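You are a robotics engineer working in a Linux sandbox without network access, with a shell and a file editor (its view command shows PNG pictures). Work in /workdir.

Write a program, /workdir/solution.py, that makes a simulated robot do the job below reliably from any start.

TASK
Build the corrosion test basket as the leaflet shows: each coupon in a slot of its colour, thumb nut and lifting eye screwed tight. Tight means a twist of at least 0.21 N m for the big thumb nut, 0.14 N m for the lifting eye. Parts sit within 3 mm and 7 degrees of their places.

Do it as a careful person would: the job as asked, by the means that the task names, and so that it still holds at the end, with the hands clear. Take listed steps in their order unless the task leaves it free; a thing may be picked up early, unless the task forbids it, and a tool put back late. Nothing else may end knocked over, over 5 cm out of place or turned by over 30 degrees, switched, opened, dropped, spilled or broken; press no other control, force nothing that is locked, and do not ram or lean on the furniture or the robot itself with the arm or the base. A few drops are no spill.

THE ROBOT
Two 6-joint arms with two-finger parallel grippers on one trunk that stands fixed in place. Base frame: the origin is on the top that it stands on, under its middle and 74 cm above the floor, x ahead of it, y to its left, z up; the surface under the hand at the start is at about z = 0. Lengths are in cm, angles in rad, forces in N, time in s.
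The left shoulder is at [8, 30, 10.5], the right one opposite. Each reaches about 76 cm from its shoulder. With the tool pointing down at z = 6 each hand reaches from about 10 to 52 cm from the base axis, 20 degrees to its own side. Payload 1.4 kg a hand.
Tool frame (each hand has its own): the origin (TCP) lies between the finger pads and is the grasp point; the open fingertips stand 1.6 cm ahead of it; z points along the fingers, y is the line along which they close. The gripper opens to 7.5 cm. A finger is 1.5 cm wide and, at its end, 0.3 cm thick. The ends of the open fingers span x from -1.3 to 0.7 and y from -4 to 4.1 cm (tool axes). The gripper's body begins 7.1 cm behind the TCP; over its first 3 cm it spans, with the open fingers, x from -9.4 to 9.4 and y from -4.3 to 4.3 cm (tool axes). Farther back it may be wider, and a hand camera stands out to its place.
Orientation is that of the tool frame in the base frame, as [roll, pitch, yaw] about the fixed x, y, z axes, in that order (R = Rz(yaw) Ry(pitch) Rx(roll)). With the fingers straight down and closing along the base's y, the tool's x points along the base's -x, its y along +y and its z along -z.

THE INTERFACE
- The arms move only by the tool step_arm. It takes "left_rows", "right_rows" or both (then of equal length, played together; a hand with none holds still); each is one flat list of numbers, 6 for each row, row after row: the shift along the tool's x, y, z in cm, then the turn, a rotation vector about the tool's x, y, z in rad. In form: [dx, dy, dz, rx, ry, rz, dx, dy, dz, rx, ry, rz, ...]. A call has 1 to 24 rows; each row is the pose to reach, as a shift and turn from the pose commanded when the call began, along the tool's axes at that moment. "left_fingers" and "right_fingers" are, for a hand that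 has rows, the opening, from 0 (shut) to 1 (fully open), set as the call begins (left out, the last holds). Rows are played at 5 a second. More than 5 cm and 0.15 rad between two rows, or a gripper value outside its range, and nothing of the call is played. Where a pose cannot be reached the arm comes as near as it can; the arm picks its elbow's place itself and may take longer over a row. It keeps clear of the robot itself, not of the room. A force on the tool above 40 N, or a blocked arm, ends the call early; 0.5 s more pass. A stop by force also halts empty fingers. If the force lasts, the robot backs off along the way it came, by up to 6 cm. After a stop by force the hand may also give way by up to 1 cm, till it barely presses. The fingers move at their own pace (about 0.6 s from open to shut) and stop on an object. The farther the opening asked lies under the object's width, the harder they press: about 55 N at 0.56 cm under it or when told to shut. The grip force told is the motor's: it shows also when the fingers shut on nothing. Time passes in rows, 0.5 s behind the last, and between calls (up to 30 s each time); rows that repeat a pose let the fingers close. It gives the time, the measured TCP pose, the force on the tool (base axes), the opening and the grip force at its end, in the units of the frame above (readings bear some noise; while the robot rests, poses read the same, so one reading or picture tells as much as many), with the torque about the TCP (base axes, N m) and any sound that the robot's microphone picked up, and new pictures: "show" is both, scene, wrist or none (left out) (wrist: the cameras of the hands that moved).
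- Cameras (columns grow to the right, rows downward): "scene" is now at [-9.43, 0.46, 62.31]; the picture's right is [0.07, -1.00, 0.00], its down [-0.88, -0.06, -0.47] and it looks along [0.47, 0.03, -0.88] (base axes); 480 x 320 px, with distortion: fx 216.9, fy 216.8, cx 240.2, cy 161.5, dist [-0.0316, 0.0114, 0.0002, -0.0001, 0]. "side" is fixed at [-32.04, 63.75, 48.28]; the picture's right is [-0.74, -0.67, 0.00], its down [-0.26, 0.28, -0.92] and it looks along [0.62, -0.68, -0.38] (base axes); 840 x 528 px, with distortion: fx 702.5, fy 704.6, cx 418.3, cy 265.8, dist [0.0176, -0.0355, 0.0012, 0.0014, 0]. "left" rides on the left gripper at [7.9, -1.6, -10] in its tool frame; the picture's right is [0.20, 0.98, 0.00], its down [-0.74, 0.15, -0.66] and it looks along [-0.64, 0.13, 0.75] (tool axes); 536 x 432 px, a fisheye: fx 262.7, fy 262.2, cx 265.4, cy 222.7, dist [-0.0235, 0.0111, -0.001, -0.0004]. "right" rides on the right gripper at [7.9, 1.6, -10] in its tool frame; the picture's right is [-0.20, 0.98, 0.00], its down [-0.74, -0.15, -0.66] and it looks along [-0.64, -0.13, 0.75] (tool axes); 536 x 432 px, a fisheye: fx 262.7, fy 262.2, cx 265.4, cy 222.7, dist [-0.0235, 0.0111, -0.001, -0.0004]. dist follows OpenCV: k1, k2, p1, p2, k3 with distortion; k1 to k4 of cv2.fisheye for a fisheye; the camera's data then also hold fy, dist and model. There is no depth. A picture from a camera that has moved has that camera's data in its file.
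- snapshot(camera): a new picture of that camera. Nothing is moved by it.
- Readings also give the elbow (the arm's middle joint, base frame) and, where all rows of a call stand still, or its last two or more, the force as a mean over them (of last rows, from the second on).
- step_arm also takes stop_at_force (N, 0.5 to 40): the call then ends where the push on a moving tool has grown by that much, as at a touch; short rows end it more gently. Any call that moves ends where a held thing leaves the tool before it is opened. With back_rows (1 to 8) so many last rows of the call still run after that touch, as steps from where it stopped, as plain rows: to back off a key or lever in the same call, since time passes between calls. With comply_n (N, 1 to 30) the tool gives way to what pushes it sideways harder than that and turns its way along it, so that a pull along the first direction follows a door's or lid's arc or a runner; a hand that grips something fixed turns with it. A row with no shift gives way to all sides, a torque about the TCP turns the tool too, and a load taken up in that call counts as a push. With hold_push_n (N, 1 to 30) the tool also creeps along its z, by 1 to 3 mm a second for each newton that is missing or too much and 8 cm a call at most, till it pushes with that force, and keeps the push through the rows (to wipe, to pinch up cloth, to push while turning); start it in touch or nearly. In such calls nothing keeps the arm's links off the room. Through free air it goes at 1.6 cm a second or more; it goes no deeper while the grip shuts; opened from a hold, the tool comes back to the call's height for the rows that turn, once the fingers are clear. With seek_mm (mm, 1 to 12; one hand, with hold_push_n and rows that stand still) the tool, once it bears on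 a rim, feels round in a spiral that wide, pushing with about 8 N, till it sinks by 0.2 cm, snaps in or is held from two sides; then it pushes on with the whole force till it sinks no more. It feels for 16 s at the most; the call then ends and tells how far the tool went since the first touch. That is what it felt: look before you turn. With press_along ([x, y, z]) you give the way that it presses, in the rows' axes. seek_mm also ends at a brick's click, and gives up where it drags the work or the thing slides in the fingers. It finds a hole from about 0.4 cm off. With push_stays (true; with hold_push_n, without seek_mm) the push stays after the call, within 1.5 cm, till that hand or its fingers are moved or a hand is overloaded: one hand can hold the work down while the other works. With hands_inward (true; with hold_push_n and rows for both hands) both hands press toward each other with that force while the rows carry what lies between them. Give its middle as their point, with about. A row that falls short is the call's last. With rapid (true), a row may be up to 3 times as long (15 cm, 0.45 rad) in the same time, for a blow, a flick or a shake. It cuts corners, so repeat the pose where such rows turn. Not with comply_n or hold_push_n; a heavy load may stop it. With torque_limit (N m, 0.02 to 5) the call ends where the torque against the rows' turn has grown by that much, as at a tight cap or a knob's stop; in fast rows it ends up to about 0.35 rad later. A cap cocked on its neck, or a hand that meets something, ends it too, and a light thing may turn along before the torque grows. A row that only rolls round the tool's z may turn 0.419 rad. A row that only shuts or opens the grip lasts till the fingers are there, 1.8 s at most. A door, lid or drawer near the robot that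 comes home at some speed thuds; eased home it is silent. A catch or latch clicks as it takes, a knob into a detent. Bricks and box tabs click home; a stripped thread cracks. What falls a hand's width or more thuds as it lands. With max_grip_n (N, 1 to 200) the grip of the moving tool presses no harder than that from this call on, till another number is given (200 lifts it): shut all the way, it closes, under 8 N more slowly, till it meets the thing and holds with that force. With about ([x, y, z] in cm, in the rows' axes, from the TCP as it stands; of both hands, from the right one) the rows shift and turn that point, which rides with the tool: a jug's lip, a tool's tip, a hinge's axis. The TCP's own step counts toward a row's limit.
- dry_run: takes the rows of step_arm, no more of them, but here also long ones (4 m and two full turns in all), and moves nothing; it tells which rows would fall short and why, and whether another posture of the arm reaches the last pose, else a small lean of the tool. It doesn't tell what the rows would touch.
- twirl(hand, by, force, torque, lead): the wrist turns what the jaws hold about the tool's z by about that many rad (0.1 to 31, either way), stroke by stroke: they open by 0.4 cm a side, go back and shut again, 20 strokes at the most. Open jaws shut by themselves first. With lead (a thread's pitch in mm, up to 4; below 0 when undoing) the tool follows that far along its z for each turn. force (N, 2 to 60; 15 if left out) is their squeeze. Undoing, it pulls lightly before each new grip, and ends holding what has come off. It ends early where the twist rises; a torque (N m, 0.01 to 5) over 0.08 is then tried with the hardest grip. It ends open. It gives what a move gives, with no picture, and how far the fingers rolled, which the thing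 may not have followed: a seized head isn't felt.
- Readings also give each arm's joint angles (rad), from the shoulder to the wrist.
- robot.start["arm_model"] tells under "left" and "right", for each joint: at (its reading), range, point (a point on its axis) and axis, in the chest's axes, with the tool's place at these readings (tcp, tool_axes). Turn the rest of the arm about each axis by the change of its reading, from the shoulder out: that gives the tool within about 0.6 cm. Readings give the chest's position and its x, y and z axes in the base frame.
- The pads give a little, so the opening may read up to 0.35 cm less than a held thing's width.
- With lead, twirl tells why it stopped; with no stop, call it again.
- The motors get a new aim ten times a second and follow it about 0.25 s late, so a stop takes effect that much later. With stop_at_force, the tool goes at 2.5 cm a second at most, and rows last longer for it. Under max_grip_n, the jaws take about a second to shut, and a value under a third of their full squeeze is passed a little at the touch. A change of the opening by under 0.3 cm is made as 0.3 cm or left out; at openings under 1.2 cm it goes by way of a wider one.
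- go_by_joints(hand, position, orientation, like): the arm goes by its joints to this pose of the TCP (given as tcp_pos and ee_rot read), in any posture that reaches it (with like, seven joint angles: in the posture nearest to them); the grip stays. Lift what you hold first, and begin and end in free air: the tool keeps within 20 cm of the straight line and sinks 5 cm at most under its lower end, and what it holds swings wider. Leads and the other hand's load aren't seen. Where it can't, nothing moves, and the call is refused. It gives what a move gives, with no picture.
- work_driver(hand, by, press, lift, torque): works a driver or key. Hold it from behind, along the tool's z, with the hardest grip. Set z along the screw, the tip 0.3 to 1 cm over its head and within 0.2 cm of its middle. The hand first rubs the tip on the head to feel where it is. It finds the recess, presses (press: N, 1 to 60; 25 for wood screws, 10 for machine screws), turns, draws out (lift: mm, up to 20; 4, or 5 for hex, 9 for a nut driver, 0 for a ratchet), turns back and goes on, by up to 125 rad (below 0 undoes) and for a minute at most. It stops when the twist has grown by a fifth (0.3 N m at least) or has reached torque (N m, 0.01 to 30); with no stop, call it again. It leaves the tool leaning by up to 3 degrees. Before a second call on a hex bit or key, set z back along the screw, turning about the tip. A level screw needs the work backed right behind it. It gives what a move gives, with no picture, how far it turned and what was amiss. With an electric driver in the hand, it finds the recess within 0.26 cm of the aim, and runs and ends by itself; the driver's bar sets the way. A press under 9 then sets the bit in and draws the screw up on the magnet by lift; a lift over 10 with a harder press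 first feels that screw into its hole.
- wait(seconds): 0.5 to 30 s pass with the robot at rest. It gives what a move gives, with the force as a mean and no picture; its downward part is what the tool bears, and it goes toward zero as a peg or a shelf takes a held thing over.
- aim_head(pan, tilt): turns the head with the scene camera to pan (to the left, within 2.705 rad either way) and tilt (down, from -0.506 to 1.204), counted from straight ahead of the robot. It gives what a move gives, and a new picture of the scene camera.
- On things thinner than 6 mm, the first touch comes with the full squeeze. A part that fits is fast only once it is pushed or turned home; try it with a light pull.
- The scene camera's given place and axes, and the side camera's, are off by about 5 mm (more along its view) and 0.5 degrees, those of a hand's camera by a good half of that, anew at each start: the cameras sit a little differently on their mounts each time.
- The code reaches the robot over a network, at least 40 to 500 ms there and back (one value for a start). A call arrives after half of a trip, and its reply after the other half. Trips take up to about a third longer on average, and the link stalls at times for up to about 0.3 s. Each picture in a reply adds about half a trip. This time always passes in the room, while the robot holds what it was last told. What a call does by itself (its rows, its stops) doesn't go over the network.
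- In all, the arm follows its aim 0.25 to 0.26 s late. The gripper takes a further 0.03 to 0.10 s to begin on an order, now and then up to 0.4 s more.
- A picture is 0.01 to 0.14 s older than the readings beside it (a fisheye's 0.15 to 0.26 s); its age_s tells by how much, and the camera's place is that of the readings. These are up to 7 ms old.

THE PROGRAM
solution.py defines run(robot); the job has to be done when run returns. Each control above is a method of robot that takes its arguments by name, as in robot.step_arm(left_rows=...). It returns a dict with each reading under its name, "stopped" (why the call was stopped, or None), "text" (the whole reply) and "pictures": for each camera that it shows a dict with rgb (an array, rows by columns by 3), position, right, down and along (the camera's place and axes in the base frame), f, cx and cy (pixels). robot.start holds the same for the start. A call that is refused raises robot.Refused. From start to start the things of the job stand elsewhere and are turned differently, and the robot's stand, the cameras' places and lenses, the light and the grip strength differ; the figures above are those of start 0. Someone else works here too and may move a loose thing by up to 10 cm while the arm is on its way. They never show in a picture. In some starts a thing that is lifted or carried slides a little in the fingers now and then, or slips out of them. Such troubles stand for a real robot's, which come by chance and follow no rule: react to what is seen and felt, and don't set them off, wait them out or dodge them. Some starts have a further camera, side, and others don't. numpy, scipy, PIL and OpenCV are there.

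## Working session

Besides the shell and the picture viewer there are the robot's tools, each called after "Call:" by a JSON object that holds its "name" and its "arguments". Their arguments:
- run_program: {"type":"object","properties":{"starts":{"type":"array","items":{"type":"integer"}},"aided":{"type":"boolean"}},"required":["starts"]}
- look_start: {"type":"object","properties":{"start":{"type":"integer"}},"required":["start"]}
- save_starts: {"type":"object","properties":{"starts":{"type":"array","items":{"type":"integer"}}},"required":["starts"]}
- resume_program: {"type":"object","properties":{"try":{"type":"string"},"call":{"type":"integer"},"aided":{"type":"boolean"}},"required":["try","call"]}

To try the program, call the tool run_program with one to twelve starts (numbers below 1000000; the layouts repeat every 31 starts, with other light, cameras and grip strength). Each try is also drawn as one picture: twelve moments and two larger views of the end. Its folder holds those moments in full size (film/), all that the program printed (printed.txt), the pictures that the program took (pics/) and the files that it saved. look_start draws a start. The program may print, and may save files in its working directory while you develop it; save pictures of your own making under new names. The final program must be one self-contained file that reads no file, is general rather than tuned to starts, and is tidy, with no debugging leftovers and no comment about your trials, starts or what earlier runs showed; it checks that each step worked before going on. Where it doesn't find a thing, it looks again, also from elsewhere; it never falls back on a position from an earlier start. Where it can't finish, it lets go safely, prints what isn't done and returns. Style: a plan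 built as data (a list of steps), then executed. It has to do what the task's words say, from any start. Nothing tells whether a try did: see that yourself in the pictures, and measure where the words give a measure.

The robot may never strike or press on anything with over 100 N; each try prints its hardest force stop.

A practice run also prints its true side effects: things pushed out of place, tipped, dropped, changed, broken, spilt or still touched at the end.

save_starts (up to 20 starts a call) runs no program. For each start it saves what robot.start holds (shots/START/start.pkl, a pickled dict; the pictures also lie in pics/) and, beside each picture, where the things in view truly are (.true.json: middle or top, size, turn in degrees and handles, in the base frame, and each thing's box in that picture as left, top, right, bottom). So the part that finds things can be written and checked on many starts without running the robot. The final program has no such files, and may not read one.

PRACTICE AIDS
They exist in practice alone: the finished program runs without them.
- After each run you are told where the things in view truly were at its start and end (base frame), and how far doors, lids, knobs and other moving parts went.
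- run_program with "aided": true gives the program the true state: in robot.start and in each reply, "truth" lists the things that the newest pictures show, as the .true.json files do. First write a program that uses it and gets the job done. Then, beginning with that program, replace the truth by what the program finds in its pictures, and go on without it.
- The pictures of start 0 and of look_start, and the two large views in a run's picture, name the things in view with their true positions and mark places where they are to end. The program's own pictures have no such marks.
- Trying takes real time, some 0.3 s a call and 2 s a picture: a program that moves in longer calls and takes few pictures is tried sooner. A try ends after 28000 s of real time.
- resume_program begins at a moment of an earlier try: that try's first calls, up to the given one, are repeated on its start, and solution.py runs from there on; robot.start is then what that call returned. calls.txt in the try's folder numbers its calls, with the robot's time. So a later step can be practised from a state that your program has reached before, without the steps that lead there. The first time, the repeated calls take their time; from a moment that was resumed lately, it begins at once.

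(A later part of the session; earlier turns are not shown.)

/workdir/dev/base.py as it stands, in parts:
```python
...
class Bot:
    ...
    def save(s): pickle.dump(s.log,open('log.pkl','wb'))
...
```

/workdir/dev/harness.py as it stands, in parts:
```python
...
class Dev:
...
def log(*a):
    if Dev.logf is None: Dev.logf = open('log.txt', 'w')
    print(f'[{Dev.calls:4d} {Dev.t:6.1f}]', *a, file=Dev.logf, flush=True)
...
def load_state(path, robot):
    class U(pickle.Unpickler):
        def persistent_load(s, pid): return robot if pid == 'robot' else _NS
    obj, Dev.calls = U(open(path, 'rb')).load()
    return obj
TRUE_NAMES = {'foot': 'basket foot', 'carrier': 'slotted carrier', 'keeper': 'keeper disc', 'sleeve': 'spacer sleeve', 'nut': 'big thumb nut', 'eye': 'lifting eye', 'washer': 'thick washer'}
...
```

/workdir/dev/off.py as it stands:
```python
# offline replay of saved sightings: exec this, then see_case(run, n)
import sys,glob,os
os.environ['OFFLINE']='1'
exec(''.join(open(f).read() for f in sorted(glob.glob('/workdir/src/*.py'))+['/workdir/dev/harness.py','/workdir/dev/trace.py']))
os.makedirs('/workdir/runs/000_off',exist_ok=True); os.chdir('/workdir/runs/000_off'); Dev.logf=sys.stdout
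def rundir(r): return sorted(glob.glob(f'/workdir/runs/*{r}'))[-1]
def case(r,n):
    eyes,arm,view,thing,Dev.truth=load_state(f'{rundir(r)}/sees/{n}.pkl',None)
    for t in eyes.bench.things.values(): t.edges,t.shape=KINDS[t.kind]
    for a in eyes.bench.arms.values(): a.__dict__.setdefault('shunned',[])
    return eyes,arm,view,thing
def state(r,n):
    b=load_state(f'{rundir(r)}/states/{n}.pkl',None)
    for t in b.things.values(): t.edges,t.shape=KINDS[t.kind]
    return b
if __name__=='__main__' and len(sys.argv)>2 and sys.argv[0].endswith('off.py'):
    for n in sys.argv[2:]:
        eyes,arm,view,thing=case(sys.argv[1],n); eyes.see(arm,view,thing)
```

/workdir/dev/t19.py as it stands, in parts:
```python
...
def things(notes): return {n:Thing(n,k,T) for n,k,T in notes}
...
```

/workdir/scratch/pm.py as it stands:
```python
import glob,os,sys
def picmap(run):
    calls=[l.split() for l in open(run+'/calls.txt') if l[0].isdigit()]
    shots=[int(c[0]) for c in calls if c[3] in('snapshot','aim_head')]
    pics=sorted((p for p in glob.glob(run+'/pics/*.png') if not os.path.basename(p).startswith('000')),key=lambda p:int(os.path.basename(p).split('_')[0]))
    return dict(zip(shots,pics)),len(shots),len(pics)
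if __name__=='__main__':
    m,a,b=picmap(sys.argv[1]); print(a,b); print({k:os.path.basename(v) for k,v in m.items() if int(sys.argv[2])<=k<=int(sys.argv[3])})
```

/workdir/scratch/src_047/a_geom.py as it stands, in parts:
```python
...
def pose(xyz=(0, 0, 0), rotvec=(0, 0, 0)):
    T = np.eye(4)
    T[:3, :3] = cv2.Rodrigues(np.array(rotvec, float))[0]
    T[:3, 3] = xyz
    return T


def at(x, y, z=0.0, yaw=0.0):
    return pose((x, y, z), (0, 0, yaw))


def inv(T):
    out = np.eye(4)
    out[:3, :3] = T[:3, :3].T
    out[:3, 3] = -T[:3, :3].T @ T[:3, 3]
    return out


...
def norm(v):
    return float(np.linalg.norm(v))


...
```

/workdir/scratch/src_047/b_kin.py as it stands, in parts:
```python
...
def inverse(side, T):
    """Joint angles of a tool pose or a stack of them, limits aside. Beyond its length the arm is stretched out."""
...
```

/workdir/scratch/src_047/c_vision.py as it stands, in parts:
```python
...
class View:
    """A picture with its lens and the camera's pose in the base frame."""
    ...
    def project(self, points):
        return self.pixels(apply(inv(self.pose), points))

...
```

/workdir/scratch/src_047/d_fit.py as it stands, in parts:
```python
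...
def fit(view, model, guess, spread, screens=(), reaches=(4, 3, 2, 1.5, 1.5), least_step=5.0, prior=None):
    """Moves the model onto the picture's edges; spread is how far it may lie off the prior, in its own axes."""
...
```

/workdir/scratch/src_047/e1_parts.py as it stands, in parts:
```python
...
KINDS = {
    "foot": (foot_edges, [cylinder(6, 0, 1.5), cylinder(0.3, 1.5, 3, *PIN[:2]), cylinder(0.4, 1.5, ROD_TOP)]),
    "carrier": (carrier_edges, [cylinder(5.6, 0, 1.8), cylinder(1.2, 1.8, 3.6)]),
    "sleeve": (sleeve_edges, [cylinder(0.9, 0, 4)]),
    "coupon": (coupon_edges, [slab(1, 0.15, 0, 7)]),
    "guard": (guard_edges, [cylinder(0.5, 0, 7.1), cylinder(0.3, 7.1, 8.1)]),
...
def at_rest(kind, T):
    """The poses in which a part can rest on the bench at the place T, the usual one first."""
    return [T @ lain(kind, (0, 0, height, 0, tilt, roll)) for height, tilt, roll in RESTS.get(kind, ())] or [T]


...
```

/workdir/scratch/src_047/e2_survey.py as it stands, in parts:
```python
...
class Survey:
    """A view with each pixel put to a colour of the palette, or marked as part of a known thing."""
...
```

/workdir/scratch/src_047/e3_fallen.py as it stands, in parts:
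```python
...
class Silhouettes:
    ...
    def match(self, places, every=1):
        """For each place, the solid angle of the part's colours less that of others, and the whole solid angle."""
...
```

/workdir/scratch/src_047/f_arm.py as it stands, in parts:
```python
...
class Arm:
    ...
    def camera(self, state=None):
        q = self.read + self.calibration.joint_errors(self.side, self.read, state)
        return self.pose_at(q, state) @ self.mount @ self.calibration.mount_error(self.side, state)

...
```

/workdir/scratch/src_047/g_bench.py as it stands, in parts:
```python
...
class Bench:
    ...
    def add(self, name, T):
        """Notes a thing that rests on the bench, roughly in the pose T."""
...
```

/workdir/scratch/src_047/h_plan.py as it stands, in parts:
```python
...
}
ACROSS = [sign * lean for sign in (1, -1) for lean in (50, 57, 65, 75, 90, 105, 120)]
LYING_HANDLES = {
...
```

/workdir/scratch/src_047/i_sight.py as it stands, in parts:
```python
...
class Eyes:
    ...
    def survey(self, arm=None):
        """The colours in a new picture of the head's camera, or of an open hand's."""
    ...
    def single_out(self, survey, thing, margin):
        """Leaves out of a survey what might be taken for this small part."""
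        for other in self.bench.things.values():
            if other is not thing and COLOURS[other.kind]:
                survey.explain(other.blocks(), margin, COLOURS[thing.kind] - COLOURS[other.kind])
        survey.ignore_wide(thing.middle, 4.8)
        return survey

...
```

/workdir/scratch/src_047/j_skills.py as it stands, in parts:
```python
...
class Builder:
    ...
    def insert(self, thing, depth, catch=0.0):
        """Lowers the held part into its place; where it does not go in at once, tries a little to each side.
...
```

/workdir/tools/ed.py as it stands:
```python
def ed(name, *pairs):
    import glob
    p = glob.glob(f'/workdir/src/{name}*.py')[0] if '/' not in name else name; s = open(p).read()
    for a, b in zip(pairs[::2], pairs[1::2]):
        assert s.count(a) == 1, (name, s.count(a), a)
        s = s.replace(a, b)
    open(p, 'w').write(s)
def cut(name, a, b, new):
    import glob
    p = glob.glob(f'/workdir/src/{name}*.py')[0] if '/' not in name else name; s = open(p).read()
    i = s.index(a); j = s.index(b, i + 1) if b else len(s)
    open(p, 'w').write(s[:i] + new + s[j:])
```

```bash
cd /workdir; PYTHONPATH=tools python3 - <<'E'
from ed import *
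ed('h_', "ACROSS = [sign * lean for sign in (1, -1) for lean in (50, 57, 65, 75, 90, 105, 120)]", "ACROSS = (57, 65, 75, 90, 105, 120, -50, -57, -65, -75, -90, -105, -120)")
E
cat > dev/insp.py <<'E'
exec(open('/workdir/dev/off.py').read().split("if __name__")[0])
import re, json
sys.path.insert(0,'/workdir/scratch')
from pm import picmap
def cases(pattern):
    for run in sorted(glob.glob('/workdir/runs/'+pattern)):
        if not os.path.exists(run+'/log.txt'): continue
        L=open(run+'/log.txt').read().split('\n'); nfit=0; cur=None; seen=set()
        for l in L:
            m=re.match(r'\[\s*(\d+)\s+\S+\]\s+(.*)',l)
            if not m: continue
            c,t=int(m[1]),m[2].lstrip('.')
            if t.startswith('fit') and t[3].isdigit(): nfit=int(re.match(r'fit(\d+)',t)[1])
            m=re.match(r'inspect (.*?) \[\s*(\S+)\s+(\S+?)\s*\]',t)
            if m: cur=(c,m[1],np.array([float(m[2]),float(m[3])]))
            if t.startswith('=find'): yield run,cur[0],c,cur[1],cur[2],nfit,t
_maps={}
def load(run,c0,c1,name,xy,nfit):
    if run not in _maps: _maps[run]=picmap(run)[0]
    ns=sorted(int(os.path.basename(p)[:-4]) for p in glob.glob(run+'/sees/*.pkl'))
    after=[n for n in ns if n>nfit]
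    n=after[0] if after else ns[-1]
    eyes,_,_,_,truth=load_state(f'{run}/sees/{n}.pkl',None)
    bench=eyes.bench
    for t in bench.things.values(): t.edges,t.shape=KINDS[t.kind]
    st=max(int(os.path.basename(p)[:-4]) for p in glob.glob(run+'/states/*.pkl') if int(os.path.basename(p)[:-4])<=c0)
    bench.clutter=load_state(f'{run}/states/{st}.pkl',None).bench.clutter
    thing=bench.things[name]; shots=[]
    for k,p in _maps[run].items():
        if c0<k<=c1 and 'scene' not in p:
            side=p.split('_')[-1][:-4]; pic=json.load(open(p[:-4]+'.json')); pic['rgb']=np.array(Image.open(p).convert('RGB')); shots.append((bench.arms[side],pic))
    Dev.truth=truth
    return eyes,thing,shots,truth
def posed(arm,pic):
    view=View(pic); arm.read=inverse(arm.side,view.pose@inv(arm.mount)); arm.gap=7.5; arm.parked=False; view.pose=arm.camera(); arm.look=lambda:view
    for o in (): pass
    return view
def loose(truth,kind):
    names=[TRUE_NAMES[kind]] if kind in TRUE_NAMES else ['guard rod'] if kind=='guard' else [c+' coupon' for c in('copper','brass','steel')]
    l=[t for n in names for t in truth.get(n,[])]
    if kind in('guard','coupon'): l=[t for t in l if t['tilt']>9 or min(abs(t['foot_top_z'][0]-z) for z in(.4,2.0,1.93))>.09]
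    return l
E
cat > scratch/t.py <<'E'
exec(open('/workdir/dev/insp.py').read())
import pickle
out=[]
for run,c0,c1,name,xy,nfit,t in cases('04[1-8]_*'):
    try: eyes,thing,shots,truth=load(run,c0,c1,name,xy,nfit)
    except Exception as e: print('skip',run,e); continue
    l=[u for u in loose(truth,thing.kind) if norm(np.array(u['centre'][:2])-xy)<11]
    print(run[-12:],c0,c1,name,xy,len(shots),t[:45],[(u['centre'],u['tilt']) for u in l])
E
python3 scratch/t.py > scratch/insp.txt; grep -v "\[\]$" scratch/insp.txt | cut -c1-190; grep -c "\[\]$" scratch/insp.txt; nproc
```

```text
044_start204 501 509 eye [31.9   1.27] 2 =find [[34.3   1.6   1.41],0.65]  [([30.6, 0.7, 0.9], 104)]
046_start215 197 202 coupon 5 [35.04 -0.56] 2 =find [[34.44  2.92  1.  ],0.98]  [([35.0, -0.5, 1.0], 90)]
047_start222 225 233 coupon 6 [45.14  4.21] 2 =find [[43.64  6.44  1.  ],0.71]  [([44.5, 2.7, 1.0], 90)]
047_start222 344 352 guard rod 3 [43.67  1.69] 2 =find [[39.55  0.14  0.5 ],0.83]  [([43.3, 0.5, 0.5], 90)]
048_start234 109 114 sleeve [ 20.9  -10.07] 2 =find [[19.03 -9.33  0.9 ],0.86]  [([20.5, -10.7, 0.9], 90)]
048_start234 211 216 coupon 4 [38.29 -3.9 ] 2 =find [[40.   -2.88  0.15],0.96]  [([38.8, -4.7, 0.2], 90)]
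048_start234 438 443 washer [ 26.19 -11.77] 2 =find [[ 23.79 -12.83   1.77],0.78]  [([25.0, -12.4, 2.1], 0)]
048_start234 655 663 eye [42.53 -4.8 ] 2 =find [[38.36 -5.88  1.41],0.55]  [([42.0, -5.6, 0.9], 104)]
048_start235 99 104 sleeve [16.07 -9.06] 2 =find [[15.6 -7.3  0.9],0.84]  [([15.4, -9.0, 0.9], 90)]
048_start235 230 235 coupon 5 [35.2  -5.73] 2 =find [[39.5  -5.29  0.15],0.98]  [([34.8, -5.9, 0.2], 90)]
048_start235 249 254 coupon 5 [35.2  -5.73] 2 =find [[39.54 -5.29  0.15],0.98]  [([34.8, -5.9, 0.2], 90)]
048_start235 278 282 coupon 5 [36.8 -0.2] 2 =find [[39.63 -5.43  0.15],0.99]  [([34.8, -5.9, 0.2], 90)]
048_start235 340 345 coupon 5 [35.23 -5.73] 2 =find [[39.48 -5.24  0.15],0.98]  [([34.8, -5.9, 0.2], 90)]
048_start235 368 372 coupon 5 [36.96 -0.16] 2 =find [[39.65 -5.37  0.15],0.99]  [([34.8, -5.9, 0.2], 90)]
048_start236 155 163 coupon 1 [26.07 -9.11] 2 =find [[ 21.17 -12.8    1.92],0.77]  [([23.7, -10.8, 3.0], 76)]
048_start236 499 503 guard rod 3 [ 41.29 -11.6 ] 2 =find [[ 46.98 -14.66   2.41],0.35]  [([45.0, -12.8, 5.9], 0)]
048_start236 738 743 nut [25.81  8.06] 2 =find [[26.65  7.33  0.  ],0.79]  [([26.2, 7.1, 0.7], 0)]
048_start237 108 113 sleeve [ 29.76 -25.42] 2 =find [[ 27.7  -23.68   0.9 ],0.88]  [([28.9, -25.5, 0.9], 90)]
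048_start237 264 272 coupon 6 [37.6  1.6] 2 =find [[35.92  5.92  1.  ],0.75]  [([36.6, 2.5, 1.0], 90)]
048_start238 80 88 sleeve [27.13  1.29] 2 =find [[22.86  0.64  3.34],0.73]  [([23.7, 0.6, 5.4], 0)]
048_start238 283 287 guard rod 1 [ 27.64 -43.73] 2 =find [[ 30.09 -45.04   0.5 ],0.72]  [([26.6, -44.3, 0.5], 90)]
048_start238 439 447 nut [45.5  0.3] 2 =find [[44.36 -0.7   0.  ],0.80]  [([45.1, -0.6, 0.7], 0)]
048_start238 611 616 eye [30.35 -6.76] 2 =find [[30.56 -6.59  1.41],0.52]  [([29.2, -7.5, 0.9], 104)]
048_start239 125 130 coupon 1 [27.58 -4.19] 2 =find [[25.97 -5.86  7.39],0.48]  [([24.7, -5.3, 4.7], 37)]
048_start239 136 140 coupon 1 [22.5  -1.73] 2 =find [[21.39 -5.2   1.53],0.44]  [([24.7, -5.3, 4.7], 37)]
048_start239 176 181 coupon 1 [27.71 -4.1 ] 2 =find [[25.85 -5.45  7.69],0.56]  [([24.7, -5.3, 4.7], 37)]
048_start239 185 190 coupon 1 [27.7  -4.11] 2 =find [[25.7  -5.36  7.38],0.50]  [([24.7, -5.3, 4.7], 37)]
048_start239 195 199 coupon 1 [23.58 -5.33] 2 =find [[21.45 -5.24  1.47],0.44]  [([24.7, -5.3, 4.7], 37)]
048_start239 287 292 coupon 1 [27.81 -4.08] 2 =find [[25.95 -5.72  7.45],0.51]  [([24.7, -5.3, 4.7], 37)]
048_start239 298 302 coupon 1 [23.57 -5.32] 2 =find [[21.48 -5.28  1.47],0.44]  [([24.7, -5.3, 4.7], 37)]
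048_start239 334 338 coupon 1 [32.4 -3. ] 2 =find [[28.42 -5.24  1.  ],0.03]  [([24.7, -5.3, 4.7], 37)]
048_start240 138 143 coupon 2 [29.85  6.04] 2 =find [[26.07  7.23  1.  ],0.98]  [([29.4, 5.8, 1.0], 90)]
048_start240 468 473 washer [19.41 -1.35] 2 =find [[18.25 -1.41  0.  ],0.77]  [([18.7, -1.5, 0.3], 180)]
048_start240 516 521 nut [ 21.84 -13.53] 2 =find [[ 20.91 -13.88   0.  ],0.84]  [([21.1, -13.8, 0.7], 0)]
048_start240 676 681 eye [ 49.89 -25.16] 2 =find [[ 50.75 -23.89   1.41],0.63]  [([48.6, -25.5, 0.9], 104)]
048_start241 133 138 coupon 1 [ 19.52 -12.89] 2 =find [[ 21.38 -13.91   1.88],0.95]  [([18.6, -13.2, 2.0], 90)]
048_start241 177 182 coupon 1 [ 19.55 -12.91] 2 =find [[ 21.37 -13.8    1.95],0.95]  [([18.6, -13.2, 2.0], 90)]
048_start241 218 225 coupon 1 [ 16.17 -13.81] 2 =find [[ 21.3  -13.8    1.95],0.85]  [([18.6, -13.2, 2.0], 90)]
048_start241 270 275 coupon 1 [ 19.51 -12.91] 2 =find [[ 21.32 -13.76   1.95],0.96]  [([18.6, -13.2, 2.0], 90)]
048_start241 303 310 coupon 1 [ 16.17 -13.81] 2 =find [[ 21.32 -13.75   1.95],0.85]  [([18.6, -13.2, 2.0], 90)]
048_start241 487 492 guard rod 2 [ 39.63 -28.54] 2 =find [[ 41.77 -28.34   0.5 ],0.84]  [([39.0, -29.5, 0.5], 90)]
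048_start241 621 626 washer [ 20.13 -14.89] 2 =find [[ 18.35 -15.05   1.71],0.80]  [([19.0, -15.0, 2.2], 171)]
048_start241 667 675 nut [17.87  1.47] 2 =find [[19.15 -4.9   3.37],0.39]  [([27.9, 4.5, 0.7], 0)]
048_start241 687 695 nut [28.56  3.4 ] 2 =find [[27.34  3.98  0.  ],0.66]  [([27.9, 4.5, 0.7], 0)]
048_start242 96 101 sleeve [ 21.48 -13.01] 2 =find [[ 22.19 -14.56   0.9 ],0.93]  [([21.0, -14.2, 0.9], 90)]
048_start242 183 191 coupon 2 [24.64 -2.47] 2 =find [[18.79 -2.62  1.88],0.83]  [([23.1, -3.2, 2.9], 75)]
048_start242 200 204 coupon 2 [16.98 -5.21] 2 =find [[18.67 -2.8   3.45],0.75]  [([23.1, -3.2, 2.9], 75)]
048_start242 239 243 coupon 2 [22.92  0.95] 2 =find [[25.6 -3.3  2.5],0.69]  [([23.1, -3.2, 2.9], 75)]
048_start242 259 264 coupon 2 [24.63 -2.45] 2 =find [[19.07 -2.2   1.95],0.84]  [([23.1, -3.2, 2.9], 75)]
048_start242 264 268 coupon 2 [20.86 -4.01] 2 =find [[19.63 -1.01  1.95],0.83]  [([23.1, -3.2, 2.9], 75)]
048_start242 312 316 coupon 2 [22.91  0.6 ] 2 =find [[25.51 -3.02  2.8 ],0.68]  [([23.1, -3.2, 2.9], 75)]
048_start242 366 374 coupon 2 [24.65 -2.39] 2 =find [[18.94 -2.49  1.95],0.84]  [([23.1, -3.2, 2.9], 75)]
048_start242 410 414 coupon 2 [22.94  0.74] 2 =find [[25.66 -3.27  2.5 ],0.70]  [([23.1, -3.2, 2.9], 75)]
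048_start242 460 465 coupon 2 [24.57 -2.43] 2 =find [[18.93 -2.35  1.95],0.83]  [([23.1, -3.2, 2.9], 75)]
048_start242 579 584 guard rod 2 [31.33  4.53] 2 =find [[37.51  1.94  0.5 ],0.80]  [([34.0, 3.4, 0.5], 90)]
048_start242 691 696 washer [25.47 -5.66] 2 =find [[23.65 -6.65  1.7 ],0.76]  [([24.5, -6.5, 2.1], 0)]
048_start243 89 94 sleeve [47.5  13.33] 2 =find [[48.23 14.12  0.9 ],0.92]  [([47.2, 13.4, 0.9], 90)]
048_start243 183 191 coupon 3 [30.92  0.54] 2 =find [[33.13  1.31  1.84],0.81]  [([29.6, 0.4, 2.0], 90)]
048_start243 345 349 guard rod 1 [42.36 -0.69] 2 =find [[45.39 -4.32  0.47],-0.00]  [([36.0, -0.7, 5.9], 0)]
048_start243 357 362 guard rod 1 [34.05  3.71] 2 =find [[24.51  5.89  4.05],0.03]  [([36.0, -0.7, 5.9], 0)]
048_start243 398 403 guard rod 1 [42.51 -0.69] 2 =find [[45.27 -4.17  0.58],-0.00]  [([36.0, -0.7, 5.9], 0)]
048_start243 452 456 guard rod 1 [42.54 -0.71] 2 =find [[41.12 -4.14  0.41],-0.00]  [([36.0, -0.7, 5.9], 0)]
048_start243 497 501 guard rod 1 [42.54 -0.71] 2 =find [[41.12 -4.24  0.55],-0.00]  [([36.0, -0.7, 5.9], 0)]
048_start243 827 832 eye [ 26.79 -11.57] 2 =find [[ 27.95 -12.28   1.41],0.63]  [([25.7, -11.7, 0.9], 104)]
048_start244 270 275 guard rod 2 [ 27.1  -11.39] 2 =find [[ 22.74 -13.6    2.26],0.87]  [([26.4, -12.8, 2.3], 90)]
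048_start244 412 416 washer [15.15 -7.69] 2 =find [[ 12.84 -11.06   1.75],0.69]  [([12.9, -9.8, 3.1], 0)]
048_start244 440 444 washer [ 12.66 -10.72] 2 =find [[ 12.77 -10.86   1.8 ],0.64]  [([12.9, -9.8, 3.1], 0)]
048_start244 470 474 washer [ 12.71 -10.44] 2 =find [[ 12.85 -10.89   1.8 ],0.68]  [([12.9, -9.8, 3.1], 0)]
048_start244 651 656 eye [27.98 17.44] 2 =find [[29.94 11.48  4.66],0.04]  [([37.4, 12.9, 0.9], 104)]
048_start244 656 660 eye [41.23 13.44] 2 =find [[36.11 14.89  1.41],0.62]  [([37.4, 12.9, 0.9], 104)]
048_start245 91 96 sleeve [33.78 -8.19] 2 =find [[32.74 -7.82  1.8 ],0.77]  [([31.7, -8.0, 3.8], 180)]
048_start245 175 180 coupon 3 [32.33 -4.82] 2 =find [[32.29 -0.69  1.  ],0.79]  [([32.0, -4.2, 1.0], 90)]
048_start245 299 304 guard rod 1 [34.09 -5.59] 2 =find [[43.48 -8.91  1.77],-0.01]  [([36.8, -13.2, 5.9], 0)]
048_start245 306 310 guard rod 1 [45.3  -8.55] 2 =find [[ 51.56 -12.94   1.77],0.31]  [([36.8, -13.2, 5.9], 0)]
048_start245 401 405 guard rod 1 [45.53 -8.22] 2 =find [[ 51.22 -13.26   1.8 ],0.31]  [([36.8, -13.2, 5.9], 0)]
048_start245 452 456 guard rod 1 [45.23 -8.36] 2 =find [[ 51.49 -12.99   1.8 ],0.32]  [([36.8, -13.2, 5.9], 0)]
048_start245 565 569 guard rod 1 [44.82 -8.66] 2 =find [[ 51.47 -12.89   1.8 ],0.30]  [([36.8, -13.2, 5.9], 0)]
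048_start245 870 875 eye [15.05  0.97] 2 =find [[15.71 -1.99  2.91],0.35]  [([14.8, 0.7, 1.0], 93)]
048_start245 885 889 eye [19.45 -5.57] 2 =find [[13.98  2.83  1.41],0.31]  [([14.8, 0.7, 1.0], 93)]
048_start245 987 992 eye [15.21  0.87] 2 =find [[15.72 -0.84  1.41],0.37]  [([14.8, 0.8, 1.0], 94)]
048_start245 1259 1264 eye [19.91  6.73] 2 =find [[19.23 11.65  4.71],0.02]  [([18.2, 6.5, 13.8], 90)]
048_start245 1428 1433 eye [19.94  6.69] 2 =find [[23.18 10.84  4.75],0.02]  [([18.2, 6.5, 13.8], 90)]
117
2
```

```bash
cd /workdir; cat > scratch/t.py <<'E'
exec(open('/workdir/dev/insp.py').read())
cols={'bench':(60,90,160),'shade':(30,45,90),'white':(255,255,255),'grey':(160,160,160),'dark':(0,0,0),'blue':(0,0,255),'purple':(150,40,160),'warm':(255,140,0),'known':(0,110,0)}
lut=np.array([cols[n] for n in Survey.NAMES],np.uint8)
want={('048_start236',499),('048_start243',345),('048_start243',357),('048_start245',299),('048_start245',306)}
rows=[]
for run,c0,c1,name,xy,nfit,t in cases('048_*'):
    if (run[-12:],c0) not in want: continue
    eyes,thing,shots,truth=load(run,c0,c1,name,xy,nfit)
    eyes.bench.add(name,at_rest(thing.kind,at(*xy,1.8))[0])
    ims=[]
    for arm,pic in shots:
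        v=posed(arm,pic); s=eyes.single_out(eyes.survey(arm),thing,.25)
        u=loose(truth,'guard')[0]['centre']; p=np.rint(v.project(np.array(u,float))).astype(int)
        x0,y0=np.clip(p[0]-100,0,336),np.clip(p[1]-90,0,252)
        ims+=[v.rgb.astype(np.uint8)[y0:y0+180,x0:x0+200],lut[s.colours][y0:y0+180,x0:x0+200]]
    rows.append(np.hstack(ims))
Image.fromarray(cv2.resize(np.vstack(rows),None,fx=1.6,fy=1.6)).save('/workdir/scratch/m.png')
E
python3 scratch/t.py
```

```text
(no output)
```

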